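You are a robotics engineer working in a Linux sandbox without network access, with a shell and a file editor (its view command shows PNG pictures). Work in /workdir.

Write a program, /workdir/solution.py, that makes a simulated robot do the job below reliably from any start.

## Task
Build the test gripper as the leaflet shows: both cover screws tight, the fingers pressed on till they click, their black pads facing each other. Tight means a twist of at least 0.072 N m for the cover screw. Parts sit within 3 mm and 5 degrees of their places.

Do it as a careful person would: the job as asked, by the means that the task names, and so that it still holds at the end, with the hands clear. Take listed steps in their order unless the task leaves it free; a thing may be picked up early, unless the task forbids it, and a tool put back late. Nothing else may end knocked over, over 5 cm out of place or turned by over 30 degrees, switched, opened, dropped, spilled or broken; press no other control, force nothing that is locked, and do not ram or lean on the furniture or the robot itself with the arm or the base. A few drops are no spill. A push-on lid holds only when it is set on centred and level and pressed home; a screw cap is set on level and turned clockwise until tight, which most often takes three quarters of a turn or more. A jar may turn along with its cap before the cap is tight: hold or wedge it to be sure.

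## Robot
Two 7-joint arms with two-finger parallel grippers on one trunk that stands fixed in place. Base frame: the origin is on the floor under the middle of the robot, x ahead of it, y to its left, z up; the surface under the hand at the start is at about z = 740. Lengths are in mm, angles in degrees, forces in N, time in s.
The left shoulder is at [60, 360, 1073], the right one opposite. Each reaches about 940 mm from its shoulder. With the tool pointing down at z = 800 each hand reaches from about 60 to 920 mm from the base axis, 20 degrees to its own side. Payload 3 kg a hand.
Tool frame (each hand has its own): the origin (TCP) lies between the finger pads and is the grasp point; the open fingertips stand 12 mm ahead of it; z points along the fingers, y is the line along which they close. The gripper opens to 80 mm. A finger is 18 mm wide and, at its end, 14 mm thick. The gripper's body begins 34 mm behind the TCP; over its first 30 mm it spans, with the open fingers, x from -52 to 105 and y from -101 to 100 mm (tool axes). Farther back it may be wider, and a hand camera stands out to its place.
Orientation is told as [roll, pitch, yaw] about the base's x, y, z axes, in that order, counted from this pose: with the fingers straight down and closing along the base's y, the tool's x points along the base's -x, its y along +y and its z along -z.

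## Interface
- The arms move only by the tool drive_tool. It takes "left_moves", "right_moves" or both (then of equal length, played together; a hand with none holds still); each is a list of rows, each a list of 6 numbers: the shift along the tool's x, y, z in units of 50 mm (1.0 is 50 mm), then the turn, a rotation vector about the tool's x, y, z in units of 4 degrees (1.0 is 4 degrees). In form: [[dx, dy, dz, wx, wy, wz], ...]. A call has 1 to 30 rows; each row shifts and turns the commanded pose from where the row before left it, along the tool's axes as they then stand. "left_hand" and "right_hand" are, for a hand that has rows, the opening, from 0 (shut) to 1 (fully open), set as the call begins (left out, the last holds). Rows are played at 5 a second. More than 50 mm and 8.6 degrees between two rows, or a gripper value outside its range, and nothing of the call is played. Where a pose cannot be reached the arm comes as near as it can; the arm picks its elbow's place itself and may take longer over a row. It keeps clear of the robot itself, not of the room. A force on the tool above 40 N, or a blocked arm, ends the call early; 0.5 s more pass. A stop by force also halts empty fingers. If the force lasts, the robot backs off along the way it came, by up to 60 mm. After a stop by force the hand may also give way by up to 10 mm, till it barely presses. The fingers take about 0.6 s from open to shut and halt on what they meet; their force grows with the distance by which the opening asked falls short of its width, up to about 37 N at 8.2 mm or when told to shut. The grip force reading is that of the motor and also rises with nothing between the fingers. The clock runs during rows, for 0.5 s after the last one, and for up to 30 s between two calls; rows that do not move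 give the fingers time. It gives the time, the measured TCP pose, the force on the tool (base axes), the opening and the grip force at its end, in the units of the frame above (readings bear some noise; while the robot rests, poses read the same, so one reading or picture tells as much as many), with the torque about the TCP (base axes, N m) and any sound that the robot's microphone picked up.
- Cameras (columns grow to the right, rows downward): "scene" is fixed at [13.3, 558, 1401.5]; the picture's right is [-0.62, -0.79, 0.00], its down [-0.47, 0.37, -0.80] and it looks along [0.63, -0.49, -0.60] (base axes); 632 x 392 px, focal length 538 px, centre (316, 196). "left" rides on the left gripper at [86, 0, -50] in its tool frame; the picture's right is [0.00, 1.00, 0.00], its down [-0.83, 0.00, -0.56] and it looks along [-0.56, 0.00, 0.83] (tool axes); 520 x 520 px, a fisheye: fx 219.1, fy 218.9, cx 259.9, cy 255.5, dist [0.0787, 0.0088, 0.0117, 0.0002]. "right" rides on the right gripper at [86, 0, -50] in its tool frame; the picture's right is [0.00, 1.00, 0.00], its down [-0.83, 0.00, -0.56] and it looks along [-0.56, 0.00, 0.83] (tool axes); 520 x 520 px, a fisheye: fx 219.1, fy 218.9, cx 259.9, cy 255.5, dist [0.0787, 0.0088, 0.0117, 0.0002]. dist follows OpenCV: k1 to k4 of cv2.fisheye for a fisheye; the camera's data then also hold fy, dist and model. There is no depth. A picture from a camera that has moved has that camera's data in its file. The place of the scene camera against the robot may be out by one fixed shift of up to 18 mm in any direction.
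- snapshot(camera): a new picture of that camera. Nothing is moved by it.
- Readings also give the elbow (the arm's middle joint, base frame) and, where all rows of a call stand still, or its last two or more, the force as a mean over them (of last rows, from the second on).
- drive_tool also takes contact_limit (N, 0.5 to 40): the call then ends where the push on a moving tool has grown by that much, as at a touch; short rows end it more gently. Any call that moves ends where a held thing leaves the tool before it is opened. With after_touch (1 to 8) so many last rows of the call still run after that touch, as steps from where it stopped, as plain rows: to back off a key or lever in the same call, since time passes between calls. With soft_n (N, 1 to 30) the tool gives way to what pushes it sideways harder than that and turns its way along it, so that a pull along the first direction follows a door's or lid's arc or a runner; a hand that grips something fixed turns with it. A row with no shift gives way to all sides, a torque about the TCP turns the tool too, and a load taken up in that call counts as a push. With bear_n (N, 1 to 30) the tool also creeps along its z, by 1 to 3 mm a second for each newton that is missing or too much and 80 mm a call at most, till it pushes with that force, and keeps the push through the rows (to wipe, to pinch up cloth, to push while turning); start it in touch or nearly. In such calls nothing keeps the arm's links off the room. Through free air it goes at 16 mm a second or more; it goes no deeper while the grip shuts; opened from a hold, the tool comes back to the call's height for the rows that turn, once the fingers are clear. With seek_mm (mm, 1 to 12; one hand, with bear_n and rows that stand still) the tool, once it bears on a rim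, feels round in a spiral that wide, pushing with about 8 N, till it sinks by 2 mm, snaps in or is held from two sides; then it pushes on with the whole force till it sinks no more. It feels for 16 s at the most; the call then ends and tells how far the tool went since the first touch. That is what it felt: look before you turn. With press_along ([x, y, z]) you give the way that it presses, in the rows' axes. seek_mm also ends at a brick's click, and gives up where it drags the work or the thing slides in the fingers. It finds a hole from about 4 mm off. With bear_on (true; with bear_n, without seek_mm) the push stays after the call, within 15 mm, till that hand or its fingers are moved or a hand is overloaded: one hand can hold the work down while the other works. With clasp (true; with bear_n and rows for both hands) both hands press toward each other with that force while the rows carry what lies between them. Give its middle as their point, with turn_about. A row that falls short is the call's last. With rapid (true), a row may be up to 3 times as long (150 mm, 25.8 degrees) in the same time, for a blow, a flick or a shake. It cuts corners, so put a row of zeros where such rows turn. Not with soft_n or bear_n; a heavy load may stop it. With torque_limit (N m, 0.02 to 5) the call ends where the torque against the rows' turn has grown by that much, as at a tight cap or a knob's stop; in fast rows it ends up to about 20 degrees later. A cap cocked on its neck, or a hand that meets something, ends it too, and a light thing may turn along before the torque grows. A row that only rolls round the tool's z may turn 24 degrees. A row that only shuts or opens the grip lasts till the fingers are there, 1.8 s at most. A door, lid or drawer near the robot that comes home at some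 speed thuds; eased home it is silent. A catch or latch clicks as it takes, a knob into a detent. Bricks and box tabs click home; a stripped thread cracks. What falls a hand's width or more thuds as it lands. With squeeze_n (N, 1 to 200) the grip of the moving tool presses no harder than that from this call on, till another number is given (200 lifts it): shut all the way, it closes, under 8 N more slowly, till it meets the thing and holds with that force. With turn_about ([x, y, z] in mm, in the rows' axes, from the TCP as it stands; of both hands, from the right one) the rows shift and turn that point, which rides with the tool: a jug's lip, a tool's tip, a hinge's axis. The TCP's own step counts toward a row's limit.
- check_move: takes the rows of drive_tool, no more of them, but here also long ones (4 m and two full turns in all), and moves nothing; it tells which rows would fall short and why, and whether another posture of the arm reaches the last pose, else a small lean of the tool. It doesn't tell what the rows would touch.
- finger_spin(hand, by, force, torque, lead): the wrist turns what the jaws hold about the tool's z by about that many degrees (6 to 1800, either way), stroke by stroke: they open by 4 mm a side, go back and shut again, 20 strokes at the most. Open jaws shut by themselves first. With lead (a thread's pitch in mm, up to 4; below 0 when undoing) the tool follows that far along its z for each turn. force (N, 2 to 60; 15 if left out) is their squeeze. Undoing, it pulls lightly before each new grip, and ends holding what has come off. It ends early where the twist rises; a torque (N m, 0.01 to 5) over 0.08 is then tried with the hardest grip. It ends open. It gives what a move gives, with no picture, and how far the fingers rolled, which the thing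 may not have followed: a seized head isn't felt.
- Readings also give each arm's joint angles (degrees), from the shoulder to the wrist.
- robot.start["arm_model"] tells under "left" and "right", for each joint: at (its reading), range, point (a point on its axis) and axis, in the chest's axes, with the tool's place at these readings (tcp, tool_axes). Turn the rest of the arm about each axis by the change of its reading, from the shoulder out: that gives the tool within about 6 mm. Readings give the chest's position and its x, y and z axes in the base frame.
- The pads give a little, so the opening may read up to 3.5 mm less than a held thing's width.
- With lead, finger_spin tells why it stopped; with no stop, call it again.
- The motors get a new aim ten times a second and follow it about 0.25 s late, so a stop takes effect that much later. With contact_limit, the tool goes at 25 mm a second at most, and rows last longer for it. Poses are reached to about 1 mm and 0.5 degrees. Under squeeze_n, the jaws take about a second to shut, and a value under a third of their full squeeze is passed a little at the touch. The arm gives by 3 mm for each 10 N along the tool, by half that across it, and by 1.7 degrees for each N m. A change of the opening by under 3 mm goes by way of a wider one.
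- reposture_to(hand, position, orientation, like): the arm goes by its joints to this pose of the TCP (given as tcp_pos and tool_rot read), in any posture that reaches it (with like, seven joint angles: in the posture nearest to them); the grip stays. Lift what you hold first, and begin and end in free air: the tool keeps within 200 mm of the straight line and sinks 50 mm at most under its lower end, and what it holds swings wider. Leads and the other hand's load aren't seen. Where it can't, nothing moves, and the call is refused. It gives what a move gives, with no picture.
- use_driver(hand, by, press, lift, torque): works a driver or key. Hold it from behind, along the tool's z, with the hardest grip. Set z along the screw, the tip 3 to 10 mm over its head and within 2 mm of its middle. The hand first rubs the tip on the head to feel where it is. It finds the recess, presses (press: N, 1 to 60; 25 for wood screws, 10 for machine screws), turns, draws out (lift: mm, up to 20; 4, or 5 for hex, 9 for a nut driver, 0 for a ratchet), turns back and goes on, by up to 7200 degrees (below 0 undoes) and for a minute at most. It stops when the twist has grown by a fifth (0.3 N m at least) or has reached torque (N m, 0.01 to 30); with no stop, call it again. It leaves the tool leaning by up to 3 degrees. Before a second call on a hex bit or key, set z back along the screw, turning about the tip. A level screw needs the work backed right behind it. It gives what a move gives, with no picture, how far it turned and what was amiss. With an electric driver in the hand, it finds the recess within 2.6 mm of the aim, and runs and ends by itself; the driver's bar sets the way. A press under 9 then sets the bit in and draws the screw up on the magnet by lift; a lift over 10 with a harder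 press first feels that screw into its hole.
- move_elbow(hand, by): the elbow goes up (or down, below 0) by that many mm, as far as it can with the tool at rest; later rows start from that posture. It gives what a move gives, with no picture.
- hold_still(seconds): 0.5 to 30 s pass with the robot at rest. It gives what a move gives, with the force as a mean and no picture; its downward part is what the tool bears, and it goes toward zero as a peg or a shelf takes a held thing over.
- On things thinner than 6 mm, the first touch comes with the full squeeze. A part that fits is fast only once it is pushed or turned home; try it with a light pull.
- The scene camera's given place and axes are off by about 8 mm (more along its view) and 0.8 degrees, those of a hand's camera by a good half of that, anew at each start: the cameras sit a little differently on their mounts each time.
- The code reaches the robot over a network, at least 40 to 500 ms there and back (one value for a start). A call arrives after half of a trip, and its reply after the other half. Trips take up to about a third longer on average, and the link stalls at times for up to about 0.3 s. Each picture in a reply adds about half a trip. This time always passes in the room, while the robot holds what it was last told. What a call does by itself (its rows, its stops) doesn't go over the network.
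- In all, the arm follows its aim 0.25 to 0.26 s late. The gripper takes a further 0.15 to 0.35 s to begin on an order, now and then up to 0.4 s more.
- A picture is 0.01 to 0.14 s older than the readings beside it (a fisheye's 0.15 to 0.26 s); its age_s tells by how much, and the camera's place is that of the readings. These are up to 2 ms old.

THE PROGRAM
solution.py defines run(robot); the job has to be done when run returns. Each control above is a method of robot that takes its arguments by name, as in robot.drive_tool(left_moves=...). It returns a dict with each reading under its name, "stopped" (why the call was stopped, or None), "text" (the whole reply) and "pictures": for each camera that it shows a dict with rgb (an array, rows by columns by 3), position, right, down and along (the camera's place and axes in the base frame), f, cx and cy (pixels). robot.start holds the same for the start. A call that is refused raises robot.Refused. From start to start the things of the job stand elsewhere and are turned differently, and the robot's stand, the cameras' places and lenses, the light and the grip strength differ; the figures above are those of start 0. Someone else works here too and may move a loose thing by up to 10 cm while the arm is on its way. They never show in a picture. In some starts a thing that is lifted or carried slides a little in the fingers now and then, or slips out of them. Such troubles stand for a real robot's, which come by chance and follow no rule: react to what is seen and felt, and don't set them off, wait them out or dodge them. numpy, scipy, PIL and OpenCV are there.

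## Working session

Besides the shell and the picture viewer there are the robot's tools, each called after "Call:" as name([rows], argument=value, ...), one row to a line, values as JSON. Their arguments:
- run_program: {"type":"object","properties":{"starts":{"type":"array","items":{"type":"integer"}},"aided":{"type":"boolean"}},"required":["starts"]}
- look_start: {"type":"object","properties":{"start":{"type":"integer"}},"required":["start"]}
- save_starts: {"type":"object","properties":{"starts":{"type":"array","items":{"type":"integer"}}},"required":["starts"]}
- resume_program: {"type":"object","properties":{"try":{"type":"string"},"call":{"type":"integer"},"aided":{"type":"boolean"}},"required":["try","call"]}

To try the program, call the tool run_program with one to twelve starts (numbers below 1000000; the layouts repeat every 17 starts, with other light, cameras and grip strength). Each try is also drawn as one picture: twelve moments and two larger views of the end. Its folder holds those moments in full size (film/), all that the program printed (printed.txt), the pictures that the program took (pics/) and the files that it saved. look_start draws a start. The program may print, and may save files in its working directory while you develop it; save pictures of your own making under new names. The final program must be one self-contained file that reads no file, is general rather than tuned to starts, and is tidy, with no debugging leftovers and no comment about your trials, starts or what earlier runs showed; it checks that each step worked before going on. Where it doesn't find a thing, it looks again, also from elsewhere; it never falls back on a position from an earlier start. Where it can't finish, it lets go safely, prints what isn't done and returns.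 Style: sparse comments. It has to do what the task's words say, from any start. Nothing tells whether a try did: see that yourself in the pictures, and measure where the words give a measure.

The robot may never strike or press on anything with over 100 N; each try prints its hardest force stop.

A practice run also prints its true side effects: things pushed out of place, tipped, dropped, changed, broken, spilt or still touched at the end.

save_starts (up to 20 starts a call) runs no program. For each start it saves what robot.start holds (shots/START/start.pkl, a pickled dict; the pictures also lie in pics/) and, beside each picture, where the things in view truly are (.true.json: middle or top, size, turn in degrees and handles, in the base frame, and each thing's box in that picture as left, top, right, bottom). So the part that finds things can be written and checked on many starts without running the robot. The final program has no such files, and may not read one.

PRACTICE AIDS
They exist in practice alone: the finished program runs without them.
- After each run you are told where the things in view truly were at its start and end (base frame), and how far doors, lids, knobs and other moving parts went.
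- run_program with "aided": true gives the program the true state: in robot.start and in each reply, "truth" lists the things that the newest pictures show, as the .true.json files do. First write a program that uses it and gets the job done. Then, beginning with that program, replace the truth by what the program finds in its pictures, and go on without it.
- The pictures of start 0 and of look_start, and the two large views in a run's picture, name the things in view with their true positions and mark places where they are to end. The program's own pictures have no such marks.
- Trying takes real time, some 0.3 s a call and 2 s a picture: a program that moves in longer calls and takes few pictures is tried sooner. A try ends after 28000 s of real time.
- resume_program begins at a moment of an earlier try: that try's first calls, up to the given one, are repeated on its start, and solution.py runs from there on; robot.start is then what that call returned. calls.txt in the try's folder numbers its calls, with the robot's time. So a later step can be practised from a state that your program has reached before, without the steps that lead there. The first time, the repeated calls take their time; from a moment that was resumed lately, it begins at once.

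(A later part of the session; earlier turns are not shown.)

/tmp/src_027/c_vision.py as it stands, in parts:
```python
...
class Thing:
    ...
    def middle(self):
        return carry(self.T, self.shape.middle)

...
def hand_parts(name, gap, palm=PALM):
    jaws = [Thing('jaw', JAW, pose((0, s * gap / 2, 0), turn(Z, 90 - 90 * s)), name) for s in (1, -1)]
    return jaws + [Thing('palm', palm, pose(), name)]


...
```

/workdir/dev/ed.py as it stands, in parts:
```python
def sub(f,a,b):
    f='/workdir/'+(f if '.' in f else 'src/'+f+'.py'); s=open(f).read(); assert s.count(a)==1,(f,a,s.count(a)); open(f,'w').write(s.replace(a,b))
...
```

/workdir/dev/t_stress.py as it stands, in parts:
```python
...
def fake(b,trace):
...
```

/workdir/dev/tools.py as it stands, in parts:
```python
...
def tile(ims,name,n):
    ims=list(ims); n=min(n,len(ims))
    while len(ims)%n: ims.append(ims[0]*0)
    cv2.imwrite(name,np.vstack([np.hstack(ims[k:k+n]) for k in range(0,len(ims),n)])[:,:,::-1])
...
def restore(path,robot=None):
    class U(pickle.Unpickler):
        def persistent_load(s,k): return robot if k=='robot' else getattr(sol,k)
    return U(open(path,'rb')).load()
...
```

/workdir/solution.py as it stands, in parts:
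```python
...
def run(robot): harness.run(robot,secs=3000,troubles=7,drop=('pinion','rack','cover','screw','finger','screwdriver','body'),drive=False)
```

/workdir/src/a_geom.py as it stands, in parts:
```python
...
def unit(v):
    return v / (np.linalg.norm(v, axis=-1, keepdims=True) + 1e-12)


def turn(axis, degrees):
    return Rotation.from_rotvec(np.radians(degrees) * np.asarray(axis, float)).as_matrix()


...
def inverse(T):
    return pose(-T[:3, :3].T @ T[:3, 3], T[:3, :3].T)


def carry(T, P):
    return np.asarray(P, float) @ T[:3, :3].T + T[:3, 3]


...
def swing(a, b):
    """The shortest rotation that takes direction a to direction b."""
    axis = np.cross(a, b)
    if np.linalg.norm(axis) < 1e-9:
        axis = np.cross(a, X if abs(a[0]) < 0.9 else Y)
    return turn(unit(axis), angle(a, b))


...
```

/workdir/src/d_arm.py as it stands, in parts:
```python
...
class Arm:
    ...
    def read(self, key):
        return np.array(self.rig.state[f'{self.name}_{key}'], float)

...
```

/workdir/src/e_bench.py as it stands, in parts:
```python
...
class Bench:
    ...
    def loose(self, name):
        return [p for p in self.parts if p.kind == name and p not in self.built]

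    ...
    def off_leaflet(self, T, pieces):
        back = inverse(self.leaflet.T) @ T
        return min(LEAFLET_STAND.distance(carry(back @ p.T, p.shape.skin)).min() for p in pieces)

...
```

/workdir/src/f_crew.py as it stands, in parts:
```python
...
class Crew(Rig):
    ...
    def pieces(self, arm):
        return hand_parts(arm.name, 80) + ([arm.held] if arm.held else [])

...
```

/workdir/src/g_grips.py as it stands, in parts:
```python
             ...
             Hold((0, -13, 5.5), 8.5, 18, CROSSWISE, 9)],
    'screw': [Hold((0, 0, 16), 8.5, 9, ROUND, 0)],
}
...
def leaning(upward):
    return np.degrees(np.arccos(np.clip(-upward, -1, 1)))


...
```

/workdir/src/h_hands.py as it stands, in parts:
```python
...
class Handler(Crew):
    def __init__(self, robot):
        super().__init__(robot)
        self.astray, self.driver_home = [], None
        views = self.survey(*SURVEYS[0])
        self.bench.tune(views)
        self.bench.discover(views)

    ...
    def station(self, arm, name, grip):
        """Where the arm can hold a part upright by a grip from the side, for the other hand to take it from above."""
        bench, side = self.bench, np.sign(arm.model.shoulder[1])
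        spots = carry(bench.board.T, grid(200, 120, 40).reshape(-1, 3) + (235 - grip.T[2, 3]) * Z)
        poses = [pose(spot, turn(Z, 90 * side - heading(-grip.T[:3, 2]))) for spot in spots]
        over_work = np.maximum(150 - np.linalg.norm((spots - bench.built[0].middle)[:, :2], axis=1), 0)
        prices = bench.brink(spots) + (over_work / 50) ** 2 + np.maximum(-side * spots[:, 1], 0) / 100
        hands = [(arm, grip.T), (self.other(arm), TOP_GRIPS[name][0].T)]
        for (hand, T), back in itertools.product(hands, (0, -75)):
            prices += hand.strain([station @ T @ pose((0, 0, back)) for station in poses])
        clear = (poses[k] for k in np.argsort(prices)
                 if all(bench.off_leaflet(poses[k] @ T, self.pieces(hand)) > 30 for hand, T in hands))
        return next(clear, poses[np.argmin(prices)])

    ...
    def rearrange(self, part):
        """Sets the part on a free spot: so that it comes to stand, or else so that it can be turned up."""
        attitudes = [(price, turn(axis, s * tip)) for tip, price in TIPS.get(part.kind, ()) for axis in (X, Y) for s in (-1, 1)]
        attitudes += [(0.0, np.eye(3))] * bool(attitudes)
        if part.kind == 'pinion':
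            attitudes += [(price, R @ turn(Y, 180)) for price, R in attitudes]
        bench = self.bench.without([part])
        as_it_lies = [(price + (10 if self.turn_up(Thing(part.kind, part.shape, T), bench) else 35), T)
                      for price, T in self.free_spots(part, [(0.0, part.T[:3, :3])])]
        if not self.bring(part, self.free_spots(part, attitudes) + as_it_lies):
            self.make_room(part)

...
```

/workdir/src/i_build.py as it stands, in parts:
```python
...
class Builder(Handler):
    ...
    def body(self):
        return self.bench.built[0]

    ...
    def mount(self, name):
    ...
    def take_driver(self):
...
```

```bash
cd /workdir; cat src/i_build.py; cat dev/harness.py dev/build.py dev/stub.py dev/tools.py
```

```text
# ---------------------------------------------------------------- the job

# The heights above its place at which a part is lined up on the way in, and how far short of it it counts as in.
STAGES = {'pinion': (15,), 'rack': (15,), 'cover': (26, 8), 'screw': (12,), 'finger': (19,)}
NEARLY_IN = {'pinion': 6, 'rack': 8, 'cover': 2.5, 'screw': 2.1, 'finger': 11}

# The driver's tip, over the body's top: where it is offered to a screw, and where it is in a screw that is home.
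OFFERED, SUNK = 19.5, 8.2
TIGHT, PATIENCE = 0.2, 5400.0


class Builder(Handler):
    def __init__(self, robot):
        super().__init__(robot)
        self.tight, self.doubtful = [], []

    @property
    def body(self):
        return self.bench.built[0]

    def fitted(self, name):
        return [p for p in self.bench.built if p.kind == name]

    def insist(self, step, *arguments):
        tries = 10
        while True:
            try:
                return step(*arguments)
            except Trouble as trouble:
                tries -= 5 if isinstance(trouble, Missing) else 1
                if tries <= 0 or self.state['clock'] > PATIENCE:
                    raise
                print(f'{trouble}; trying again')
                self.clear_up(isinstance(trouble, Mislaid))

    def clear_up(self, mislaid=False):
        for _ in range(3):
            try:
                self.recover()
                if mislaid:
                    self.find_work()
                return
            except Trouble as trouble:
                print(trouble)

    def workplaces(self, body):
        return [(price + abs(yaw) / 45, T) for yaw in (0, 30, -30, 60, -60, 90)
                for price, spot in clearings(self.bench, self.arms.values(), body, BODY.corners @ turn(Z, yaw).T)
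                for T in twins('body', standing(BODY, spot, turn(Z, yaw)))]

    def set_up(self):
        """Stands the body where both hands have room, and sets both cameras by it."""
        bench, body = self.bench, self.find('body')
        if not (moved := self.bring(body, self.workplaces(body))):
            self.make_room(body)
            raise Trouble('the body was hemmed in')
        body = moved
        views = []
        for name in sorted(HANDS, key=lambda n: apart(self.arms[n].aim, body.T)[0]):
            views += self.watch(self.take_turn(name), body, 4, 160.0)
        refine(views, [body], SPANS, LOOSE, bench.scenery)
        if match(views, body, bench.scenery) < 0.45 or angle(body.T[:3, 2], Z) > 2:
            raise Trouble('the body does not stand as it should')
        bench.tune(views)
        bench.board.T[2, 3] = body.T[2, 3] - BODY_HEIGHT
        bench.built.append(body)
        bench.move_work(body.T)

    def open_places(self, name):
        """The places for the kind that are still empty; a finger's follows its rack."""
        back = inverse(self.body.T)
        places = PLACES[name]
        if name == 'finger':
            places = [back @ rack.T @ pose((0, 0, POCKET + 7)) for rack in self.fitted('rack')]
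        return [T for T in places if all(apart(back @ p.T, T)[0] > 15 for p in self.fitted(name))]

    def misfit(self, part, place):
        """How far the part is from the place, in the place's axes, and by what angle."""
        off = min((inverse(self.body.T @ place) @ T for T in twins(part.kind, part.T)), key=lambda T: apart(T, pose())[1])
        return off[:3, 3], angle(off[:3, 2], Z) if KINDS[part.kind].spins > 2 else apart(off, pose())[1]

    def seated(self, part):
        for place in self.open_places(part.kind):
            off, arc = self.misfit(part, place)
            if part.kind == 'screw':
                off[2] = max(off[2] - 0.5, 0)
            limits = (12 if part.kind in SLIDING else 1.5, 1.5, 1.5)
            if (np.abs(off) < limits).all() and arc < (7 if part.kind == 'screw' else 4):
                return True
        return False

    def mount(self, name):
        for _ in range(6):
            part = self.find(name)
            if self.seated(part):
                return self.accept(part)
            if name == 'finger':
                self.centre()
            goals = [(0.0, T) for place in self.open_places(name) for T in twins(name, self.body.T @ place)]
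            if plan := choose(self.bench, self.arms.values(), part, goals, 32):
                arm, goal = self.pick(part, plan), plan.goal
                break
            if plan := self.turn_up(part):
                arm = self.hand_over(self.pick(part, plan), plan.goal, TOP_GRIPS[name])
                if (goal := destination(self.bench, arm, goals)) is not None:
                    break
                self.put_back(arm)
            else:
                self.rearrange(part)
        else:
            raise Trouble(f'the {name} cannot be brought to its place')
        place = inverse(self.body.T) @ goal
        self.insert(arm, place)
        self.bench.move_work(shifted(self.body.T, (arm.load - self.body.T @ place)[:3, 3]))
        self.confirm(arm, self.let_go(arm, self.body.T @ place), place)

    def insert(self, arm, place):
        name, stages = arm.held.kind, STAGES[arm.held.kind]

        def tool(height):
            return arm.bringing(self.body.T @ shifted(place, height * Z))

        def short():
            arm.check_grip()
            return (inverse(self.body.T) @ arm.load)[2, 3] - place[2, 3]

        self.travel(arm, tool(stages[0] + (24 if name == 'finger' else 14)))
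        for _ in range(3):
            self.track(self.look(arm.name))
            snaps = self.snaps
            for height in stages:
                if not arm.move(tool(height), step=3.0, degrees=2.0, contact_limit=6):
                    break
                arm.settle(tool(height))
            else:
                arm.move(tool(-1.0), step=1.5, contact_limit=6)
            if short() > 2.1 and self.snaps == snaps:
                arm.feel(3, 8)
            if name == 'screw' and 2.1 < short() < 5:
                arm.feel(2, 8)
            if name == 'finger' and short() < NEARLY_IN[name]:
                self.press_home(arm, snaps)
            if self.snaps > snaps if name == 'finger' else short() < NEARLY_IN[name]:
                return
            arm.shift(max(stages[0] + 6 - short(), 10) * Z, step=3.0)
        raise Trouble(f'the {name} does not go in')

    def press_home(self, arm, snaps):
        for force in (8, 14, 22):
            if self.snaps == snaps:
                arm.shift(-(2 + force / 3) * Z, step=0.8, contact_limit=force)

    def confirm(self, arm, part, place):
        views = self.watch(arm, part, 2, 150.0 + 0.4 * part.shape.radius)
        self.track(views, FAINT)
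        part.T = self.body.T @ place
        rating = follow(views, part, (3, 3, 3, 4, 4, 4), self.scenery, self.bench.in_place(part.kind, part.middle))
        if rating < 0.42 or not self.seated(part):
            self.bench.parts.remove(part)
            self.astray.append((part.kind, part.middle))
            raise Trouble(f'the {part.kind} does not sit in its place')
        self.accept(part)

    def accept(self, part):
        place = min(PLACES[part.kind], key=lambda T: apart(self.body.T @ T, part.T)[0] + apart(self.body.T @ T, part.T)[1] / 99)
        slide = self.misfit(part, place)[0] * (part.kind in SLIDING, 0, 0)
        part.T = self.body.T @ place @ pose(slide)
        self.bench.built.append(part)

    def centre(self):
        """Slides the racks, by their posts or by the fingers on them, to their places."""
        fingers = self.fitted('finger')
        parts = fingers + [rack for rack in self.fitted('rack') if all(apart(rack.T, p.T)[1] > 90 for p in fingers)]
        places = {p: min(PLACES[p.kind], key=lambda T: apart(self.body.T @ T, p.T)[1]) for p in parts}
        for _ in range(4):
            views = self.watch(self.nearer(self.body.middle), Thing('work', COVER, shifted(self.body.T, 10 * Z)), 3, 190.0)
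            self.track(views)
            for part, place in places.items():
                trials = [(self.body.T @ place, np.arange(-18, 19, 1.5)[:, None] * part.T[:3, 0])]
                follow(views, part, (4, 4, 0.3, 0.3, 0.3, 0.3), self.scenery, trials)
                part.T = self.body.T @ place @ pose(self.misfit(part, place)[0] * X)
            astray = [part for part, place in places.items() if apart(part.T, self.body.T @ place)[0] > 1.3]
            if not astray:
                return
            for part in astray:
                self.slide(part, self.body.T @ places[part])
        raise Trouble('a rack does not stay in its place')

    def tighten(self):
        while self.doubtful:
            self.bench.built.remove(self.doubtful.pop())
        while self.open_places('screw'):
            self.mount('screw')
        if slack := [screw for screw in self.fitted('screw') if screw not in self.tight]:
            arm = self.take_driver()
            for screw in slack:
                self.drive(screw)
                self.tight.append(screw)
            self.put_back(arm)

    def take_driver(self):
        for _ in range(4):
            driver = self.find('screwdriver')
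            if plan := self.turn_up(driver):
                return self.pass_driver(self.pick(driver, plan))
            if self.driver_is_home(driver) or not self.bring(driver, [(0.0, self.driver_home)]):
                self.make_room(driver)
        raise Trouble('there is no way to take hold of the screwdriver')

    def size_up(self, screw):
        """Holds the driver over the screw, and sees how it sits in the fingers and where the work stands."""
        left, right = self.arms['left'], self.arms['right']
        posts = [self.watching('right', self.body.T[:3, 3] + 50 * Z, distance, yaw, elevation)
                 for distance in (380, 420) for yaw in (85, 70, 100) for elevation in (25, 35)]
        self.travel(right, next(self.free(right, posts), posts[0]), 80)
        self.travel(left, self.offering(screw, 20))
        views = self.look(*HANDS)
        self.check_driver(left, views)
        self.track(views)

    def offering(self, screw, above=0.0):
        tip = (*screw.T[:2, 3], self.body.T[2, 3] + OFFERED + above)
        return pose(tip - DOWN @ self.arms['left'].held.T[:3, 3], DOWN)

    def drive(self, screw):
        """Turns the screw till it has twice refused to go on, with its head down on the cover."""
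        left, misses, refusals = self.arms['left'], 0, 0
        self.size_up(screw)
        for _ in range(14):
            crept = left.held.T[:3, 3] - TOP_GRIPS['screwdriver'][0].T[:3, 3]
            if misses % 3 == 2 or abs(crept[2]) > 7 or np.linalg.norm(crept) > 22:
                self.pass_driver(self.pass_driver(left))
                self.size_up(screw)
                misses += misses % 3 == 2
            left.move(self.offering(screw), step=4.0, contact_limit=6)
            left.settle(self.offering(screw))
            reply = self.call('use_driver', hand='left', by=3000, press=8, lift=4, torque=TIGHT)
            left.aim = stop = left.pose
            left.shift(20 * Z, step=5.0)
            self.size_up(screw)
            if 'twist has grown' in reply['text'] and (stop @ left.held.T)[2, 3] < self.body.T[2, 3] + SUNK + 2:
                if refusals and reply['turned'] < 45:
                    return
                refusals += 1
            elif reply['turned'] < 90:
                misses += 1
            if misses > 4:
                break
        self.doubtful.append(screw)
        raise Trouble('a screw does not get tight')

    def driver_is_home(self, driver):
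        home = driver.T if self.driver_home is None else self.driver_home
        return apart(driver.T, home)[0] < 25 and angle(driver.T[:3, 2], home[:3, 2]) < 12

    def put_driver_back(self):
        for _ in range(4):
            driver = self.find('screwdriver')
            if self.driver_is_home(driver):
                return
            if not self.bring(driver, [(0.0, self.driver_home)]):
                self.make_room(driver)
        raise Trouble('the screwdriver does not stay in its place')

    def steps(self):
        return [('stand the body ready', self.set_up), ('put the pinion in', self.mount, 'pinion'),
                ('put the first rack in', self.mount, 'rack'), ('line it up', self.centre),
                ('put the second rack in', self.mount, 'rack'), ('line it up', self.centre),
                ('put the cover on', self.mount, 'cover'),
                ('put the first screw in', self.mount, 'screw'), ('put the second screw in', self.mount, 'screw'),
                ('tighten the screws', self.tighten),
                ('press the first finger on', self.mount, 'finger'), ('press the second finger on', self.mount, 'finger'),
                ('put the screwdriver back', self.put_driver_back), ('line the fingers up', self.centre)]


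def run(robot):
    builder = Builder(robot)
    steps = builder.steps()
    try:
        while steps:
            builder.insist(*steps[0][1:])
            steps.pop(0)
        print('The gripper is built.')
    except Trouble as trouble:
        print(f'Gave up: {trouble}. Not done: {", ".join(step[0] for step in steps)}.')
    builder.clear_up()
from tools import *
import traceback
ELB=[]; LOG=None; RB=None; SHOTS=[]; DEPTH=[0]
def log(*a):
    st=RB.last
    print('%4d %4.0f'%(RB.n,st['clock']),'  '*DEPTH[0]+' '.join(str(x) for x in a),file=LOG,flush=True)
LIMIT=dict(clock=1e9,troubles=99)
class Abort(Exception): pass
class Spy(Counted):
    def __init__(s,robot,n=0): super().__init__(robot,n); s.seen=[]; s.keys=None; s.last=robot.start; s.truth=robot.start.get('truth',[])
    def __getattr__(s,k):
        f=getattr(s.r,k)
        def g(**a):
            s.n+=1; r=f(**a)
            if 'clock' in r: s.last=r
            if s.last['clock']>LIMIT['clock'] or LIMIT['troubles']<0: raise Abort()
            if k=='snapshot':
                s.truth=r.get('truth',[])
                for t in s.truth:
                    if t['name'] in('cover screw','gripper finger','kit screwdriver','jaw rack','pinion','red cover','gripper body'):
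                        old=[o for o in s.seen if o['name']==t['name']]
                        if not any(np.abs(np.array(o['centre'])-t['centre']).max()<3 and abs(o['tilt']-t['tilt'])<8 for o in old):
                            s.seen.append(t)
                            if s.n>27 and (t['centre'][2]<787 or t['tilt']>8 and t['name']!='kit screwdriver'): log('~ truth',t['name'],t['centre'],t['yaw'],t['tilt'])
            else:
                o=[l.replace('the force on the tool changed by as much as was asked;','touch|').split('|')[0].replace('stopped in ','')[:230] for l in odd(r) if l and not l.startswith(('stops so far','hardest press'))]
                h='left' if 'left_moves' in a or a.get('hand')=='left' else 'right'
                if h+'_elbow' in r:
                    e=r[h+'_elbow']; ELB.append((s.n,k,h,*e,*r[h+'_joint angles']))
                    if k=='reposture_to' or abs(e[1])>520 and e[2]<1260: log('elbow',k,h,e,r[h+'_joint angles'])
                if o: log('!',k[:6],o,np.round(r[h+'_tcp_pos'],1),'F',np.round(r[h+'_wrist_force'],1))
            return r
        return g
def tr(p):
    k='driver' if p.kind=='screwdriver' else p.kind; c=carry(p.T,p.shape.middle)+(p.T[:3,2]*2.7 if k=='body' else 0)
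    ts=[t for t in RB.truth if KIND.get(t['name'])==k]
    if not ts: return ''
    t=min(ts,key=lambda t:np.linalg.norm(c-t['centre'])); return 'err %s true yaw %.0f tilt %s'%((c-t['centre']).round(1),t['yaw'],t['tilt'])
def shot(tag,views,t,others=()):
    try:
        for v in views[:2]:
            sh,uv,nn=outline(v,t,others); c=v.project(carry(t.place(v),t.shape.middle)); h=(np.abs(uv-c).max() if len(uv) else 60)+14; size=240; s=size/2/h
            m=cv2.warpAffine(v.rgb,np.array([[s,0,size/2-s*c[0]],[0,s,size/2-s*c[1]]]),(size,size),flags=cv2.INTER_CUBIC); m=(255*(m/255.)**0.7).astype(np.uint8)
            for p in (uv-c)*s+size/2: cv2.circle(m,(int(p[0]*16),int(p[1]*16)),10,(0,255,255),-1,cv2.LINE_AA,4)
            m=np.ascontiguousarray(m[::-1,::-1]); cv2.putText(m,'%d %s'%(RB.n,tag),(2,12),0,.42,(255,255,0),1,cv2.LINE_AA)
            os.makedirs('o',exist_ok=True); cv2.imwrite('o/%04d_%03d.png'%(RB.n,len(SHOTS)),m[:,:,::-1]); SHOTS.append(0)
    except Exception as e: log('shot failed',repr(e))
def safe(f,*a,**k):
    try: f(*a,**k)
    except Exception as e: log('hook failed',f.__name__,repr(e))
def wrap(owner,name,before=None,after=None):
    f=getattr(owner,name)
    def g(*a,**k):
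        if before: safe(before,*a,**k)
        DEPTH[0]+=1
        try: r=f(*a,**k)
        except Trouble as e:
            DEPTH[0]-=1
            if not hasattr(e,'told'): e.told=1; log('TROUBLE in',name,e)
            raise
        DEPTH[0]-=1
        if after: safe(after,r,*a,**k)
        return r
    setattr(owner,name,g)
LAST={}
def dump(tag,obj):
    os.makedirs('d',exist_ok=True); keep('d/%04d_%s'%(RB.n,tag),obj+(RB.truth,))
def install():
    def a_loc(r,b,views,name,spot,reach,skip=None):
        if skip is not None or reach>30 and name!='body' and name!='cover':
            log('locate',name,'%.2f'%r[0],r[1] and ps(r[1].T),r[1] and tr(r[1])); r[1] and shot('loc %s %.2f'%(name,r[0]),views,r[1],b.scenery[-1:])
            if r[0]<KINDS[name].sure+.08: dump('loc',(b,views,name,spot,reach,skip))
    wrap(Bench,'locate',after=a_loc)
    def b_disc(b,views,thorough=False): LAST['known']=list(b.parts)
    def a_disc(r,b,views,thorough=False):
        log('discover',len(views),[(p.kind,p.middle.round().astype(int).tolist()) for p in b.parts if p not in LAST['known']],'n',len(b.parts))
        if len(b.parts)<10: dump('disc',(b,views))
    wrap(Bench,'discover',b_disc,a_disc)
    def a_choose(p,b,arms,part,goals,*a):
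        if p or len(goals)>1: log('plan',part.kind,p and '%s price %.1f grip %.0f w%.0f open %.0f lean %.0f>%.0f'%(p.arm.name,p.price,p.grip.price,p.grip.width,p.opening,leaning((part.T@p.grip.T)[2,2]),leaning((p.goal@p.grip.T)[2,2])),p and ps(p.goal))
    wrap(sol,'choose',after=a_choose)
    def a_match(r,views,t,others=()): LAST['match']=(r,views,t,others)
    wrap(sol,'match',after=a_match)
    def a_follow(r,views,t,*a): LAST['match']=(r,views,t,())
    wrap(sol,'follow',after=a_follow)
    def b_hold(s,arm,views): LAST['held']=arm.held.T
    def a_hold(r,s,arm,views):
        h=arm.held; D=h.T@inverse(LAST['held']); m=match(views,h,s.scenery)
        log('hold',h.kind,'%.2f'%m,'moved',D[:3,3].round(1),np.degrees(rotvec(D[:3,:3])).round(1),'gap',arm.gap,'origin',h.T[:3,3].round(1),tr(Thing(h.kind,h.shape,arm.load)).split('true')[0]); shot('hold %.2f'%m,views,h,s.scenery)
    wrap(Handler,'check_driver',b_hold,a_hold)
    def b_track(s,views,*a): LAST['body']=s.body.T
    def a_track(r,s,views,*a): log('track %.2f'%LAST['match'][0],'moved',(s.body.T-LAST['body'])[:2,3].round(1),'%.1f'%apart(s.body.T,LAST['body'])[1],ps(s.body.T))
    wrap(Handler,'track',b_track,a_track)
    def b_grasp(s,arm,name,T,grip):
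        r,views,t,o=LAST['match']; log('hover %.2f'%r,(t.T-T)[:3,3].round(1),'off',(inverse(arm.pose)@T@grip.T)[:3,3].round(1))
    wrap(Handler,'grasp',b_grasp,lambda r,s,arm,*a:log('grasped',arm.name,arm.gap))
    def b_feel(a,*r): LAST['feel']=a.pose
    wrap(Arm,'feel',b_feel,lambda r,a,*k:log('felt',(a.pose-LAST['feel'])[:3,3].round(1),a.read('wrist_force')))
    def a_ins(r,s,arm,place): log('inserted',ps(inverse(s.body.T@place)@arm.load),'F',arm.read('wrist_force'))
    wrap(Builder,'insert',after=a_ins)
    def a_seat(r,s,part):
        pl=min(s.open_places(part.kind),key=lambda T:np.linalg.norm(s.misfit(part,T)[0])); off,arc=s.misfit(part,pl)
        if np.linalg.norm(off)<25: log('seated',r,part.kind,off.round(1),'%.1f'%arc,'m %.2f'%LAST['match'][0],tr(part)); shot('seat %s'%r,LAST['match'][1],part,s.scenery)
    wrap(Builder,'seated',after=a_seat)
    for n in ('find','examine','look_round','find_work','pick','set_down','bring','rearrange','recover'): wrap(Handler,n,before=(lambda s,*a,n=n:log(n)) if n in('look_round','find_work','recover','rearrange') else None)
    wrap(Crew,'survey',before=lambda s,*a:log('survey',a))
    def a_tune(r,b,views): log('tuned',[(c.name,(c.error*[1,1,1,57,57,57]).round(2)) for c in {v.camera for v in views}],'level %.2f'%b.level)
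    wrap(Bench,'tune',after=a_tune)
    wrap(Handler,'hand_over',before=lambda s,g,*a:log('hand over from',g.name))
    wrap(Handler,'make_room',before=lambda s,p:log('make room for',p.kind))
    wrap(Handler,'slide',before=lambda s,p,g:log('slide',p.kind,(inverse(g)@p.T)[:3,3].round(1)))
    wrap(Builder,'centre',after=lambda r,s:log('centred',[(p.kind,float((inverse(s.body.T)@p.T)[0,3].round(1)),tr(p)[:22]) for p in s.fitted('rack')+s.fitted('finger')]))
    wrap(Builder,'drive',before=lambda s,p:log('drive'),after=lambda r,s,p:log('driven',(inverse(s.body.T)@p.T)[:3,3].round(1),tr(p)))
    wrap(Builder,'clear_up',before=lambda *a:LIMIT.update(troubles=LIMIT['troubles']-1))
    wrap(Builder,'mount'); wrap(Builder,'tighten'); wrap(Builder,'set_up')
    def b_call(s,control,**a):
        if control=='use_driver': log('screws',[tr(p) for p in s.fitted('screw')])
    f=Rig.call
    def call(s,control,**a): b_call(s,control,**a); return f(s,control,**a)
    Rig.call=call
def drops(seed,kinds):
    rng=np.random.default_rng(seed); travel=Crew.travel; done=set()
    def g(s,arm,T,gap=None):
        if arm.held and arm.held.kind in kinds and LAST['step'] not in done and apart(arm.aim,T)[0]>40:
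            done.add(LAST['step']); rise,rest=s.route(arm,T); arm.play(rise)
            k=int(len(rest)*(rng.uniform(0,.7) if rng.random()<.55 else rng.uniform(.65,.95)))
            arm.play(rest[:k]); arm.play(rest[k:k+3],gap=min(arm.gap+14,80)); arm.wait(3,gap=0)
            log('INJECTED DROP',arm.held.kind,carry(arm.load,arm.held.shape.middle).round(),'%d/%d'%(k,len(rest)),'gap',arm.gap); LIMIT['troubles']+=1
            raise Trouble('injected')
        return travel(s,arm,T,gap)
    Crew.travel=g
def run(robot,resume=None,last=99,secs=1900,troubles=5,drop=None,drive=True):
    global LOG,RB
    if drop: drops(int(abs(robot.start['left_tcp_pos'][0])*1000+time.time()),drop)
    if not drive: Builder.drive=lambda s,p:None
    sol.print=lambda *a:log('PRINT',*a)
    LIMIT.update(clock=robot.start['clock']+secs,troubles=troubles)
    LOG=open('log.txt','w'); RB=Spy(robot,resume[1] if resume else 0); install(); t0=time.process_time(); w0=time.time()
    try:
        if resume:
            builder,k=restore(resume[0],RB); builder.state=robot.start
        else: builder,k=Builder(RB),0
        steps=builder.steps()
        try:
            while k<min(last,len(steps)):
                LAST['step']=k; keep('step%02d'%k,(builder,k)); log('=====',k,steps[k][0],'cpu %.0f wall %.0f'%(time.process_time()-t0,time.time()-w0))
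                builder.insist(*steps[k][1:]); k+=1
            keep('step%02d'%k,(builder,k)); print('done',k)
        except Trouble as e: print('Gave up at step',k,e)
        builder.clear_up(); log('end cpu %.0f wall %.0f'%(time.process_time()-t0,time.time()-w0))
    except Abort: print('ABORTED by watchdog'); log('aborted')
    except Exception: log(traceback.format_exc()); print('CRASH',traceback.format_exc()[-100:])
    keep('elbows',ELB)
import glob
open('/workdir/solution.py','w').write(''.join(open(f).read() for f in sorted(glob.glob('/workdir/src/*.py'))))
import sys
sys.path.insert(0,'/workdir/dev')
import harness
def run(robot): harness.run(robot,secs=2300,troubles=5)
from lib import *
sol=load(); globals().update({k:v for k,v in sol.__dict__.items() if not k.startswith("__")})
def overlay(pairs,name,n=4,size=380,others=(),dots=True,pad=8):
    ims=[]
    for v,t in pairs:
        sh,uv,nn=outline(v,t,others); c=v.project(carry(t.place(v),t.shape.middle)); h=(np.abs(uv-c).max() if len(uv) else 60)+pad; s=size/2/h
        m=cv2.warpAffine(v.rgb,np.array([[s,0,size/2-s*c[0]],[0,s,size/2-s*c[1]]]),(size,size),flags=cv2.INTER_CUBIC)
        m=(255*(m/255.)**0.7).astype(np.uint8)
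        if dots:
            for p in (uv-c)*s+size/2: cv2.circle(m,(int(p[0]*16),int(p[1]*16)),12,(0,255,255),-1,cv2.LINE_AA,4)
        ims.append(m[::-1,::-1])
    tile(ims,name,n)
def tile(ims,name,n):
    ims=list(ims); n=min(n,len(ims))
    while len(ims)%n: ims.append(ims[0]*0)
    cv2.imwrite(name,np.vstack([np.hstack(ims[k:k+n]) for k in range(0,len(ims),n)])[:,:,::-1])
def ortho(v,T,w,h,res,grid=10):
    u=(np.arange(int(w/res))-(w/res-1)/2)*res; y=(np.arange(int(h/res))-(h/res-1)/2)*res
    P=T[:3,3]+u[None,:,None]*T[:3,0]-y[:,None,None]*T[:3,1]
    uv=v.project(P).astype(np.float32); m=cv2.remap(v.rgb,uv,None,cv2.INTER_CUBIC); m=(255*(m/255.)**0.7).astype(np.uint8)
    H,W=m.shape[:2]
    if grid:
        for k in range(-40,41):
            for j in range(-40,41): cv2.circle(m,(int(W/2+k*grid/res),int(H/2+j*grid/res)),1,(255,0,0) if k*j else (0,0,255),-1)
    return m
def ps(T): return '%s yaw %.1f tilt %.1f'%(T[:3,3].round(2),heading(T[:3,0]),min(angle(T[:3,2],Z),angle(T[:3,2],-Z)))
def pack(v): return dict(pic=dict(rgb=v.rgb,f=v.focal[0],fy=v.focal[1],cx=v.centre[0],cy=v.centre[1],dist=v.fisheye,model='fisheye' if v.fisheye is not None else None),cam=(v.camera.name,v.camera.mount,v.camera.error.copy()),tools=v.tools,gaps=v.gaps)
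def unpack(ds,cams=None):
    cams={} if cams is None else cams; out=[]
    for d in ds:
        n,m,e=d['cam']; c=cams.setdefault(n,Camera(n,m)); c.error=e; out.append(View(d['pic'],c,d['tools'],d['gaps']))
    return out
def odd(state): return [l for l in state['text'].split('\n') if not any(l.startswith(p) for p in ('left_','right_','chest','clock','truth','left joints','right joints'))]
def from_truth(t):
    c=np.array(t['centre']);R=turn(Z,t['yaw'])
    k,S,o={'gripper body':('body',BODY,[0,0,20.3]),'pinion':('pinion',PINION,[0,0,-5.5]),'red cover':('cover',COVER,[0,0,-3]),'jaw rack':('rack',RACK,[-19.5,0,-17]),'gripper finger':('finger',FINGER,[-1.25,0,-33]),'cover screw':('screw',SCREW,[0,0,-9])}.get(t['name'],(None,)*3)
    return k and Thing(k,S,pose(c+R@o,R))
class Counted:
    def __init__(s,robot,n=0): s.r=robot; s.n=n; s.start=robot.start; s.Refused=robot.Refused
    def __getattr__(s,k):
        f=getattr(s.r,k)
        def g(**a):
            s.n+=1; return f(**a)
        return g
class _P(pickle.Pickler):
    def persistent_id(s,o):
        if isinstance(o,Counted): return 'robot'
        if isinstance(o,Shape):
            for k,v in sol.__dict__.items():
                if v is o: return k
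    def reducer_override(s,o):
        if isinstance(o,View): o.slopes=None; o.maps={}
        return NotImplemented
def keep(name,obj,n=None):
    with open(name+'.pkl','wb') as f: _P(f).dump(obj)
    if n is not None: print('CHECKPOINT',name,'call',n)
def restore(path,robot=None):
    class U(pickle.Unpickler):
        def persistent_load(s,k): return robot if k=='robot' else getattr(sol,k)
    return U(open(path,'rb')).load()
Bench.lost=frozenset()
def edge_report(pairs,span=2.5,least=20,others=lambda v:()):
    S=pairs[0][1].shape; acc={}
    for v,tt in pairs:
        sh=outline(v,tt,others(v))[0]; o=constraints(v,tt,others(v),span)
        if o is None: continue
        P,m,w=o; T=inverse(v.pose)@tt.place(v); C=carry(T,P); r=(C*m).sum(1); mo=m@T[:3,:3]
        for i,k in enumerate(sh):
            tg=S.tangents[k]; tg=tg*np.sign(tg[np.abs(tg).argmax()]); foot=S.points[k]-tg*(S.points[k]@tg)
            acc.setdefault((tuple(tg.round(2)+0.),tuple(foot.round(1)+0.)),[]).append(np.r_[mo[i],r[i],w[i]])
    for key in sorted(acc):
        a=np.array(acc[key])
        if len(a)<least: continue
        w=a[:,4].copy();d=np.zeros(3)
        for _ in range(8):
            ww=w/(1+((a[:,:3]@d+a[:,3])/.3)**2); d=-np.linalg.solve(a[:,:3].T@(a[:,:3]*ww[:,None])+np.eye(3)*.5,a[:,:3].T@(a[:,3]*ww))
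        print('  dir',np.array(key[0]),'at',np.array(key[1]),'d',d,'n',len(a),'w %.2f'%(ww.mean()))
def start_views(i):
    st=pickle.load(open(f'/workdir/shots/{i}/start.pkl','rb'))
    class Rb: start=st
    rig=Rig(Rb); return rig,{c:rig.view(c,p) for c,p in st['pictures'].items()}
def start_truth(i):
    th={}
    for f in glob.glob(f'/workdir/shots/{i}/pics/*.true.json'):
        for t in json.load(open(f))['things']: th[(t['name'],tuple(t['centre']))]=t
    return list(th.values())
def data(i): return restore(glob.glob(f'/workdir/runs/02[23]_start{i}/data.pkl')[0])
KIND={'gripper body':'body','pinion':'pinion','red cover':'cover','jaw rack':'rack','gripper finger':'finger','cover screw':'screw','kit screwdriver':'driver','gripper kit board':'board','leaflet':'leaflet'}
Camera.grey=np.full(3,130.)
def tuned(i):
    d=data(i); b,errs,greys=restore(f'/tmp/bench{i}.pkl')
    for v,e,g in zip(d['start'],errs,greys): v.camera.error=e; v.camera.grey=g
    return d,b
_data=data
def data(i):
    d=_data(i)
    for v in d['start']+d['survey']+[v for c in d['close'] for v in c[2]]:
        v.hands=[p for n in HANDS for p in hand_parts(n,v.gaps[n],BROW if n==v.camera.name else PALM)]
    return d
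```

```bash
kill -- -$(cat /tmp/bash_jobs.1000/0a924a6ecbe5/pid); sleep 1; cat /tmp/o1; cd /workdir/dev; cat lib.py; export OMP_NUM_THREADS=1 OPENBLAS_NUM_THREADS=1; timeout 300 python -u -c "
import cProfile,pstats,sys
sys.argv=['t_stress.py','screw','4']
cProfile.run(open('t_stress.py').read(),'/tmp/prof')
pstats.Stats('/tmp/prof').sort_stats('cumtime').print_stats(22)
" 2>&1 | cut -c1-170 | tail -40
```

```text
import sys,os,glob,pickle,json,time
sys.path.insert(0,'/workdir/dev')
import numpy as np
np.set_printoptions(suppress=True,precision=2,linewidth=200)
def load():
    import types
    m=types.ModuleType('sol'); sys.modules['sol']=m
    for f in sorted(glob.glob('/workdir/src/*.py')):
        exec(compile(open(f).read(),f,'exec'),m.__dict__)
    return m
{'slide over': 3, 'over': 1} 84 s
Wed Dec 23 06:31:18 2026    /tmp/prof

         106395030 function calls (106359842 primitive calls) in 84.689 seconds

   Ordered by: cumulative time
   List reduced from 2372 to 22 due to restriction <22>

   ncalls  tottime  percall  cumtime  percall filename:lineno(function)
    410/1    0.004    0.000   84.712   84.712 {built-in method builtins.exec}
        4    0.001    0.000   84.016   21.004 <string>:24(trial)
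        4    0.000    0.000   84.005   21.001 /workdir/src/i_build.py:94(mount)
       70    0.016    0.000   78.429    1.120 /workdir/src/h_hands.py:144(turn_up)
        3    0.000    0.000   75.819   25.273 /workdir/src/h_hands.py:234(rearrange)
     2619    0.030    0.000   74.598    0.028 /workdir/src/d_arm.py:113(strain)
     2619    4.310    0.002   74.568    0.028 /workdir/src/d_arm.py:47(solve)
      560    0.484    0.001   70.959    0.127 /workdir/src/h_hands.py:130(station)
    62856    6.847    0.000   29.076    0.000 /workdir/src/d_arm.py:31(forward)
   439992    4.903    0.000   20.273    0.000 /workdir/src/d_arm.py:18(rotations)
   173409    0.490    0.000   20.203    0.000 /workdir/src/d_arm.py:41(wrist)
   173409    0.470    0.000   18.527    0.000 /workdir/src/d_arm.py:13(yaw_and_lean)
   173413    0.489    0.000   17.787    0.000 /workdir/src/a_geom.py:82(swing)
    63041    2.953    0.000   13.531    0.000 /workdir/src/a_geom.py:64(rotvec)
      578    0.060    0.000   11.180    0.019 /workdir/src/g_grips.py:84(choose)
   173413    0.618    0.000    6.572    0.000 /workdir/src/a_geom.py:68(angle)
     4080    0.016    0.000    5.511    0.001 /workdir/src/g_grips.py:74(approach)
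48068/29312    0.019    0.000    5.210    0.000 {built-in method builtins.min}
```

```bash
cd /workdir/dev; cat ed.py; cat > /tmp/e.py <<'E'
from ed import *
sub('h_hands','''        self.astray, self.driver_home = [], None
''','''        self.astray, self.driver_home, self.stations = [], None, {}
''')
sub('h_hands','''        bench, side = self.bench, np.sign(arm.model.shoulder[1])
        spots = carry(''','''        key = (arm.name, name, grip.T.tobytes(), tuple(self.bench.built[0].middle // 20))
        if key not in self.stations:
            self.stations[key] = self.best_station(arm, name, grip)
        return self.stations[key]

    def best_station(self, arm, name, grip):
        bench, side = self.bench, np.sign(arm.model.shoulder[1])
        spots = carry(''')
sub('h_hands','''if all(bench.off_leaflet(poses[k] @ T, self.pieces(hand)) > 30 for hand, T in hands))''',
 '''if all(bench.off_leaflet(poses[k] @ T, hand_parts(None, 80)) > 30 for _, T in hands))''')
sub('h_hands','''        if part.kind == 'pinion':
            attitudes += [(price, R @ turn(Y, 180)) for price, R in attitudes]
''','''        if part.kind == 'pinion':
            attitudes += [(price, R @ turn(Y, 180)) for price, R in attitudes]
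        if part.kind == 'rack' and part.T[2, 2] < -0.7:
            attitudes += [(16.0, swing(unit(np.array(rest)), -Z)) for rest in KINDS['rack'].rests[1:-1]]
''')
E
PYTHONPATH=.:$PYTHONPATH python /tmp/e.py
cat >> tools.py <<'E'
class _St:
    def __get__(s,o,t=None): return o.__dict__.setdefault('stations',{})
Handler.stations=_St()
E
export OMP_NUM_THREADS=1 OPENBLAS_NUM_THREADS=1; (timeout 500 python -u t_stress.py screw 40 > /tmp/o1 2>&1 &  timeout 500 python -u t_stress.py rack 60 > /tmp/o2 2>&1; wait); cut -c1-220 /tmp/o1 /tmp/o2
```

```text
def sub(f,a,b):
    f='/workdir/'+(f if '.' in f else 'src/'+f+'.py'); s=open(f).read(); assert s.count(a)==1,(f,a,s.count(a)); open(f,'w').write(s.replace(a,b))
def between(f,a,b,new):
    f='/workdir/'+(f if '.' in f else 'src/'+f+'.py'); s=open(f).read(); assert s.count(a)==1,(f,a,s.count(a)); i=s.index(a); j=s.index(b,i) if b else len(s); open(f,'w').write(s[:i]+new+s[j:])
031_start44/ rest 1 at [  3. -93. -42.] ['move finger', 'slide', 'slide', 'slide', 'slide', 'slide', 'FAIL the screw cannot be br']
028_start26/ rest 1 at [ 110. -138.  -52.] ['slide', 'FAIL there is no way to tak']
028_start1/s rest 1 at [ 103. -318.  -52.] ['FAIL there is no way to tak']
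028_start26/ rest 1 at [ -14. -186.  -42.] ['FAIL there is no way to tak']
028_start30/ rest 1 at [ 74.  29. -52.] ['slide', 'move finger', 'FAIL there is no way to tak']
031_start44/ rest 1 at [ 29. -50. -42.] ['slide', 'slide', 'move finger', 'move screw', 'over']
031_start50/ rest 1 at [-105.   -7.  -42.] ['move screw', 'slide', 'move screw', 'move screw', 'over']
028_start26/ rest 1 at [  39. -185.  -52.] ['FAIL there is no way to tak']
031_start44/ rest 1 at [ 97.   8. -52.] ['slide', 'move finger', 'move finger', 'move finger', 'move finger', 'move finger', 'FAIL the screw cannot be br']
031_start49/ rest 1 at [-208.   11.  -52.] ['FAIL there is no way to tak']
{'slide over': 11, 'over': 10, 'slide move screw over': 3, 'move screw over': 4, 'move finger slide slide slide slide slide FAIL the screw cannot be br': 1, 'slide FAIL there is no way to tak': 1, 'slide slide over': 1, 
031_start40/ rest 2 at [ -39. -106.  -32.] ['move rack', 'move rack', 'move rack', 'in']
028_start30/ rest 5 at [ -4.  71. -38.] ['move rack', 'move rack', 'move rack', 'in']
028_start22/ rest 5 at [ 33. -73. -38.] ['move rack', 'move rack', 'move rack', 'in']
028_start20/ rest 5 at [ 59. -71. -38.] ['move rack', 'move rack', 'move rack', 'move rack', 'move rack', 'in']
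031_start50/ rest 5 at [ 71. -72. -38.] ['move rack', 'move rack', 'move rack', 'move rack', 'move rack', 'in']
028_start20/ rest 5 at [172. -26. -48.] ['move rack', 'move rack', 'move rack', 'move rack', 'move rack', 'in']
{'move rack in': 34, 'move rack move rack in': 9, 'in': 11, 'move rack move rack move rack in': 3, 'move rack move rack move rack move rack move rack in': 3} 116 s
```

```bash
cd /workdir/dev; export OMP_NUM_THREADS=1 OPENBLAS_NUM_THREADS=1; cat > /tmp/t.py <<'E'
from tools import *
import matplotlib
E
cat > t_plot.py <<'E'
from tools import *
import sys
def plot(b,extra=None,res=1.6):
    bench=b.bench; W,H=520,330; im=np.full((H,W,3),255,np.uint8); back=inverse(bench.board.T)
    def px(P): Q=carry(back,P); return np.c_[W/2+Q[:,0]/res,H/2+20-Q[:,1]/res].astype(np.int32)
    for s in BOARD_BOXES: cv2.polylines(im,[cv2.convexHull(px(carry(bench.board.T,s)))],True,(120,120,120))
    cv2.polylines(im,[cv2.convexHull(px(carry(bench.leaflet.T,LEAFLET_STAND.corners)))],True,(120,120,220))
    col={'body':(0,0,0),'cover':(200,0,0),'finger':(255,130,0),'screw':(0,0,255),'screwdriver':(200,200,0),'rack':(0,160,160),'pinion':(160,160,0)}
    for p in bench.parts:
        cv2.polylines(im,[cv2.convexHull(px(carry(p.T,p.shape.corners)))],True,col[p.kind])
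    if extra is not None: cv2.circle(im,tuple(px(extra.middle[None])[0].tolist()),12,(255,0,255))
    return im
if __name__=='__main__':
    ims=[]
    for path,name,T in restore('/tmp/fails_%s.pkl'%sys.argv[1]):
        b,k=restore(path); part=min(b.bench.loose(name),key=lambda p:np.linalg.norm(p.middle-b.body.middle)); part.T=T; ims.append(plot(b,part))
    tile(ims,'/tmp/s.png',3)
E
python t_plot.py screw
```

```text
(no output)
```

View /tmp/s.png

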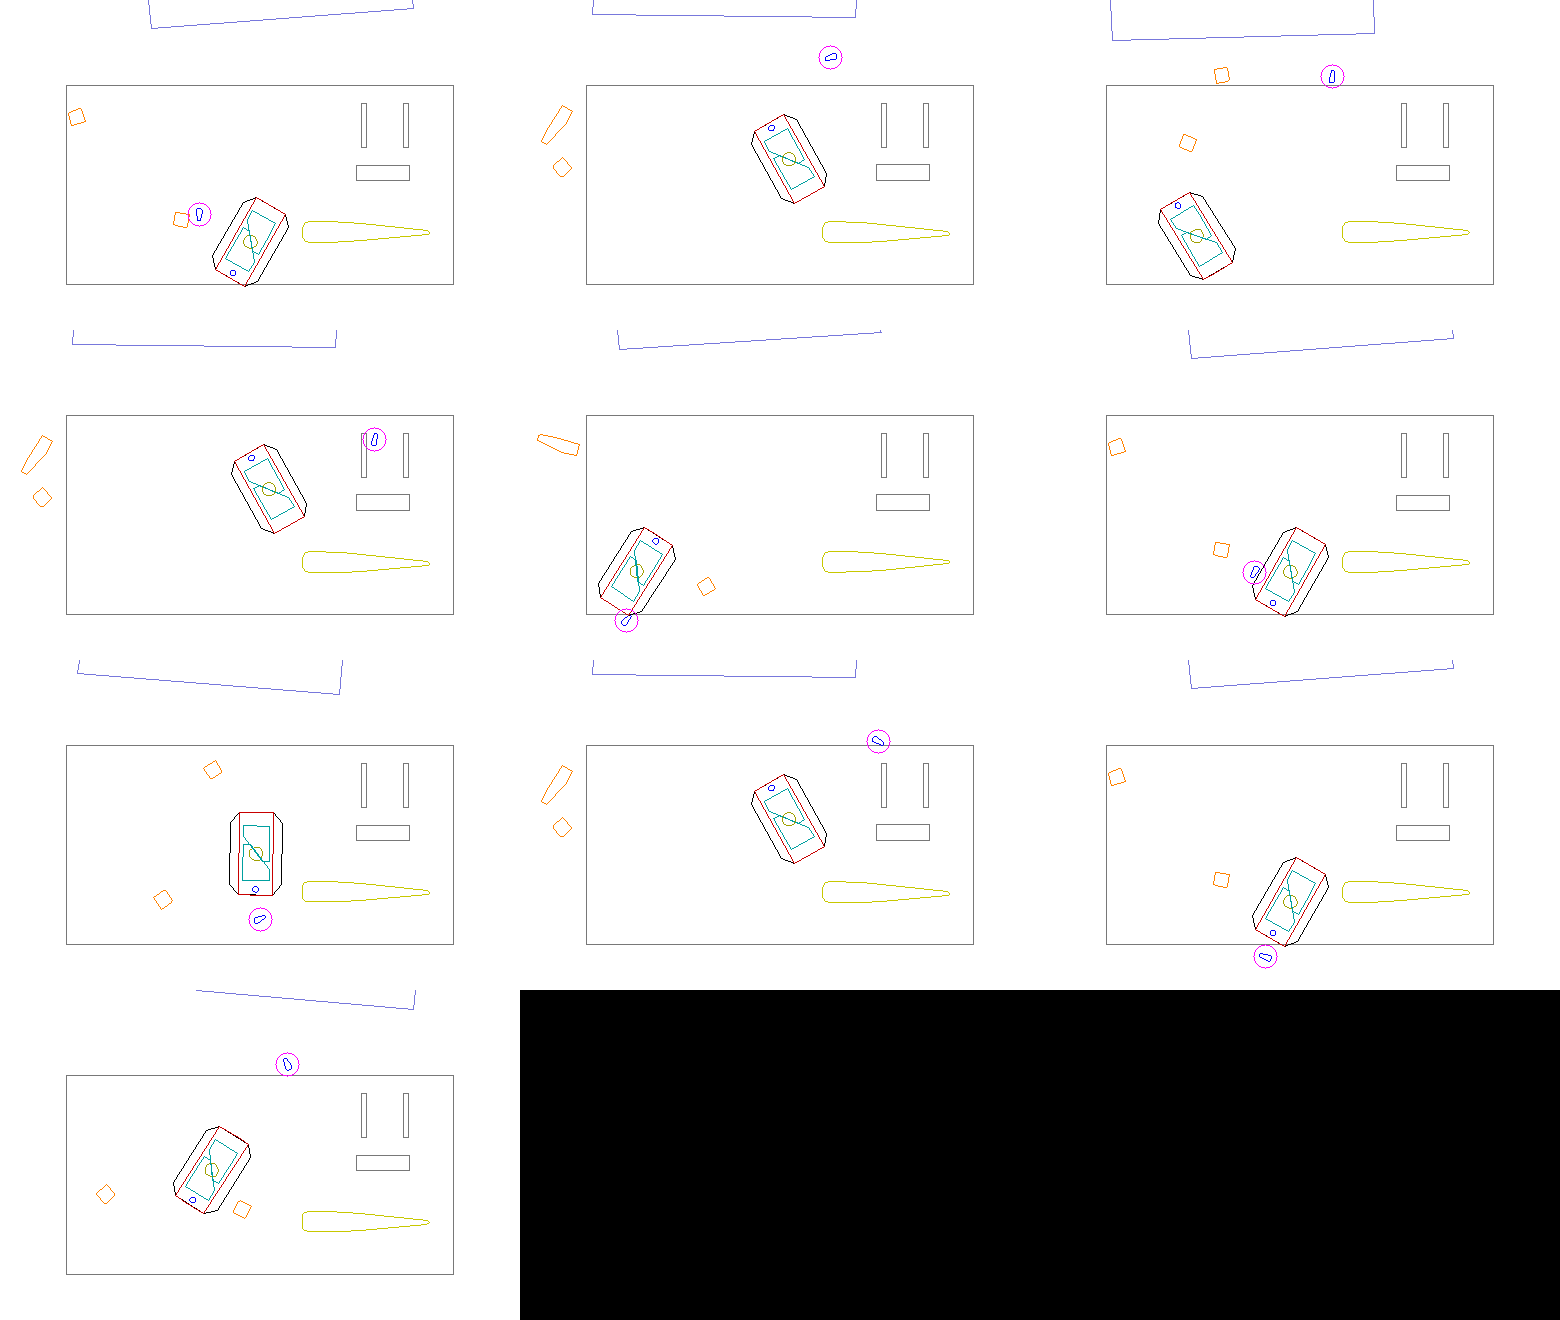

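```bash
cd /workdir/dev; cat > /tmp/e.py <<'E'
from ed import *
sub('g_grips','''    'screw': [Hold((0, 0, 16), 8.5, 9, ROUND, 0)],''','''    'screw': [Hold((0, 0, 16), 8.5, 9, ROUND, 0), Hold((0, 0, 4), 9.9, 4.6, SQUARE, 8),
              Hold((0, 0, 9), 9.3, 18, [turn(Y, -8.5) @ way for way in ENDWISE], 10)],''')
E
PYTHONPATH=.:$PYTHONPATH python /tmp/e.py
cat > t_again.py <<'E'
from t_stress import *
for path,name,T in restore('/tmp/fails_%s.pkl'%sys.argv[1]):
    b,k=restore(path); part=min(b.bench.loose(name),key=lambda p:np.linalg.norm(p.middle-b.body.middle))
    if name=='screwdriver': b.driver_home=part.T
    part.T=T; b.victim=part; trace=[]; fake(b,trace); t0=time.time()
    pick=b.pick
    def p2(part,plan): trace.append('[w%.0f p%.0f l%.0f]'%(plan.grip.width,plan.price,leaning((part.T@plan.grip.T)[2,2]))); return pick(part,plan)
    b.pick=p2
    try: b.take_driver() if name=='screwdriver' else b.mount(name)
    except Done: pass
    except Trouble as e: trace.append('FAIL '+str(e)[:22])
    print(' '.join(trace),'%.0fs'%(time.time()-t0),flush=True)
E
export OMP_NUM_THREADS=1 OPENBLAS_NUM_THREADS=1; (timeout 500 python -u t_again.py screw > /tmp/o1 2>&1 &  timeout 500 python -u t_stress.py finger 50 > /tmp/o2 2>&1; wait); cut -c1-520 /tmp/o1 /tmp/o2
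```

```text
[w19 p11 l0] move finger [w18 p60 l0] move screw [w18 p58 l0] move screw [w18 p59 l0] move screw [w18 p58 l0] move screw [w18 p59 l0] move screw FAIL the screw cannot be br 23s
[w18 p23 l0] move screw [w5 p15 l0] over 4s
[w5 p22 l1] move screw [w5 p17 l0] over 4s
[w18 p25 l0] move screw [w5 p16 l0] over 4s
slide [w19 p4 l0] move finger FAIL there is no way to tak 13s
slide [w18 p33 l0] move screw [w5 p18 l0] over 9s
[w9 p60 l41] move screw slide [w18 p30 l0] move screw [w5 p19 l0] over 9s
FAIL there is no way to tak 4s
slide [w18 p28 l0] move screw [w5 p16 l0] over 8s
FAIL there is no way to tak 3s
028_start26/ rest 2 at [  26. -104.  -35.] ['FAIL no hold on body']
028_start1/s rest 2 at [ 65.  43. -35.] ['FAIL no hold on body']
028_start22/ rest 1 at [-70.  36. -35.] ['FAIL no hold on body']
028_start31/ rest 3 at [ -8. -84. -35.] ['FAIL no hold on body']
028_start22/ rest 1 at [ 16. -97. -35.] ['FAIL no hold on body']
028_start31/ rest 1 at [-88.  60. -35.] ['FAIL no hold on body']
028_start1/s rest 1 at [-51. -65. -35.] ['FAIL no hold on body']
028_start30/ rest 2 at [-47. -59. -35.] ['FAIL no hold on body']
031_start50/ rest 2 at [ 72. -53. -35.] ['FAIL no hold on body']
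028_start20/ rest 2 at [-20.  99. -35.] ['FAIL no hold on body']
028_start1/s rest 3 at [ 68.  58. -35.] ['FAIL no hold on body']
{'over': 19, 'move finger over': 17, 'FAIL no hold on body': 11, 'move finger in': 3} 89 s
```

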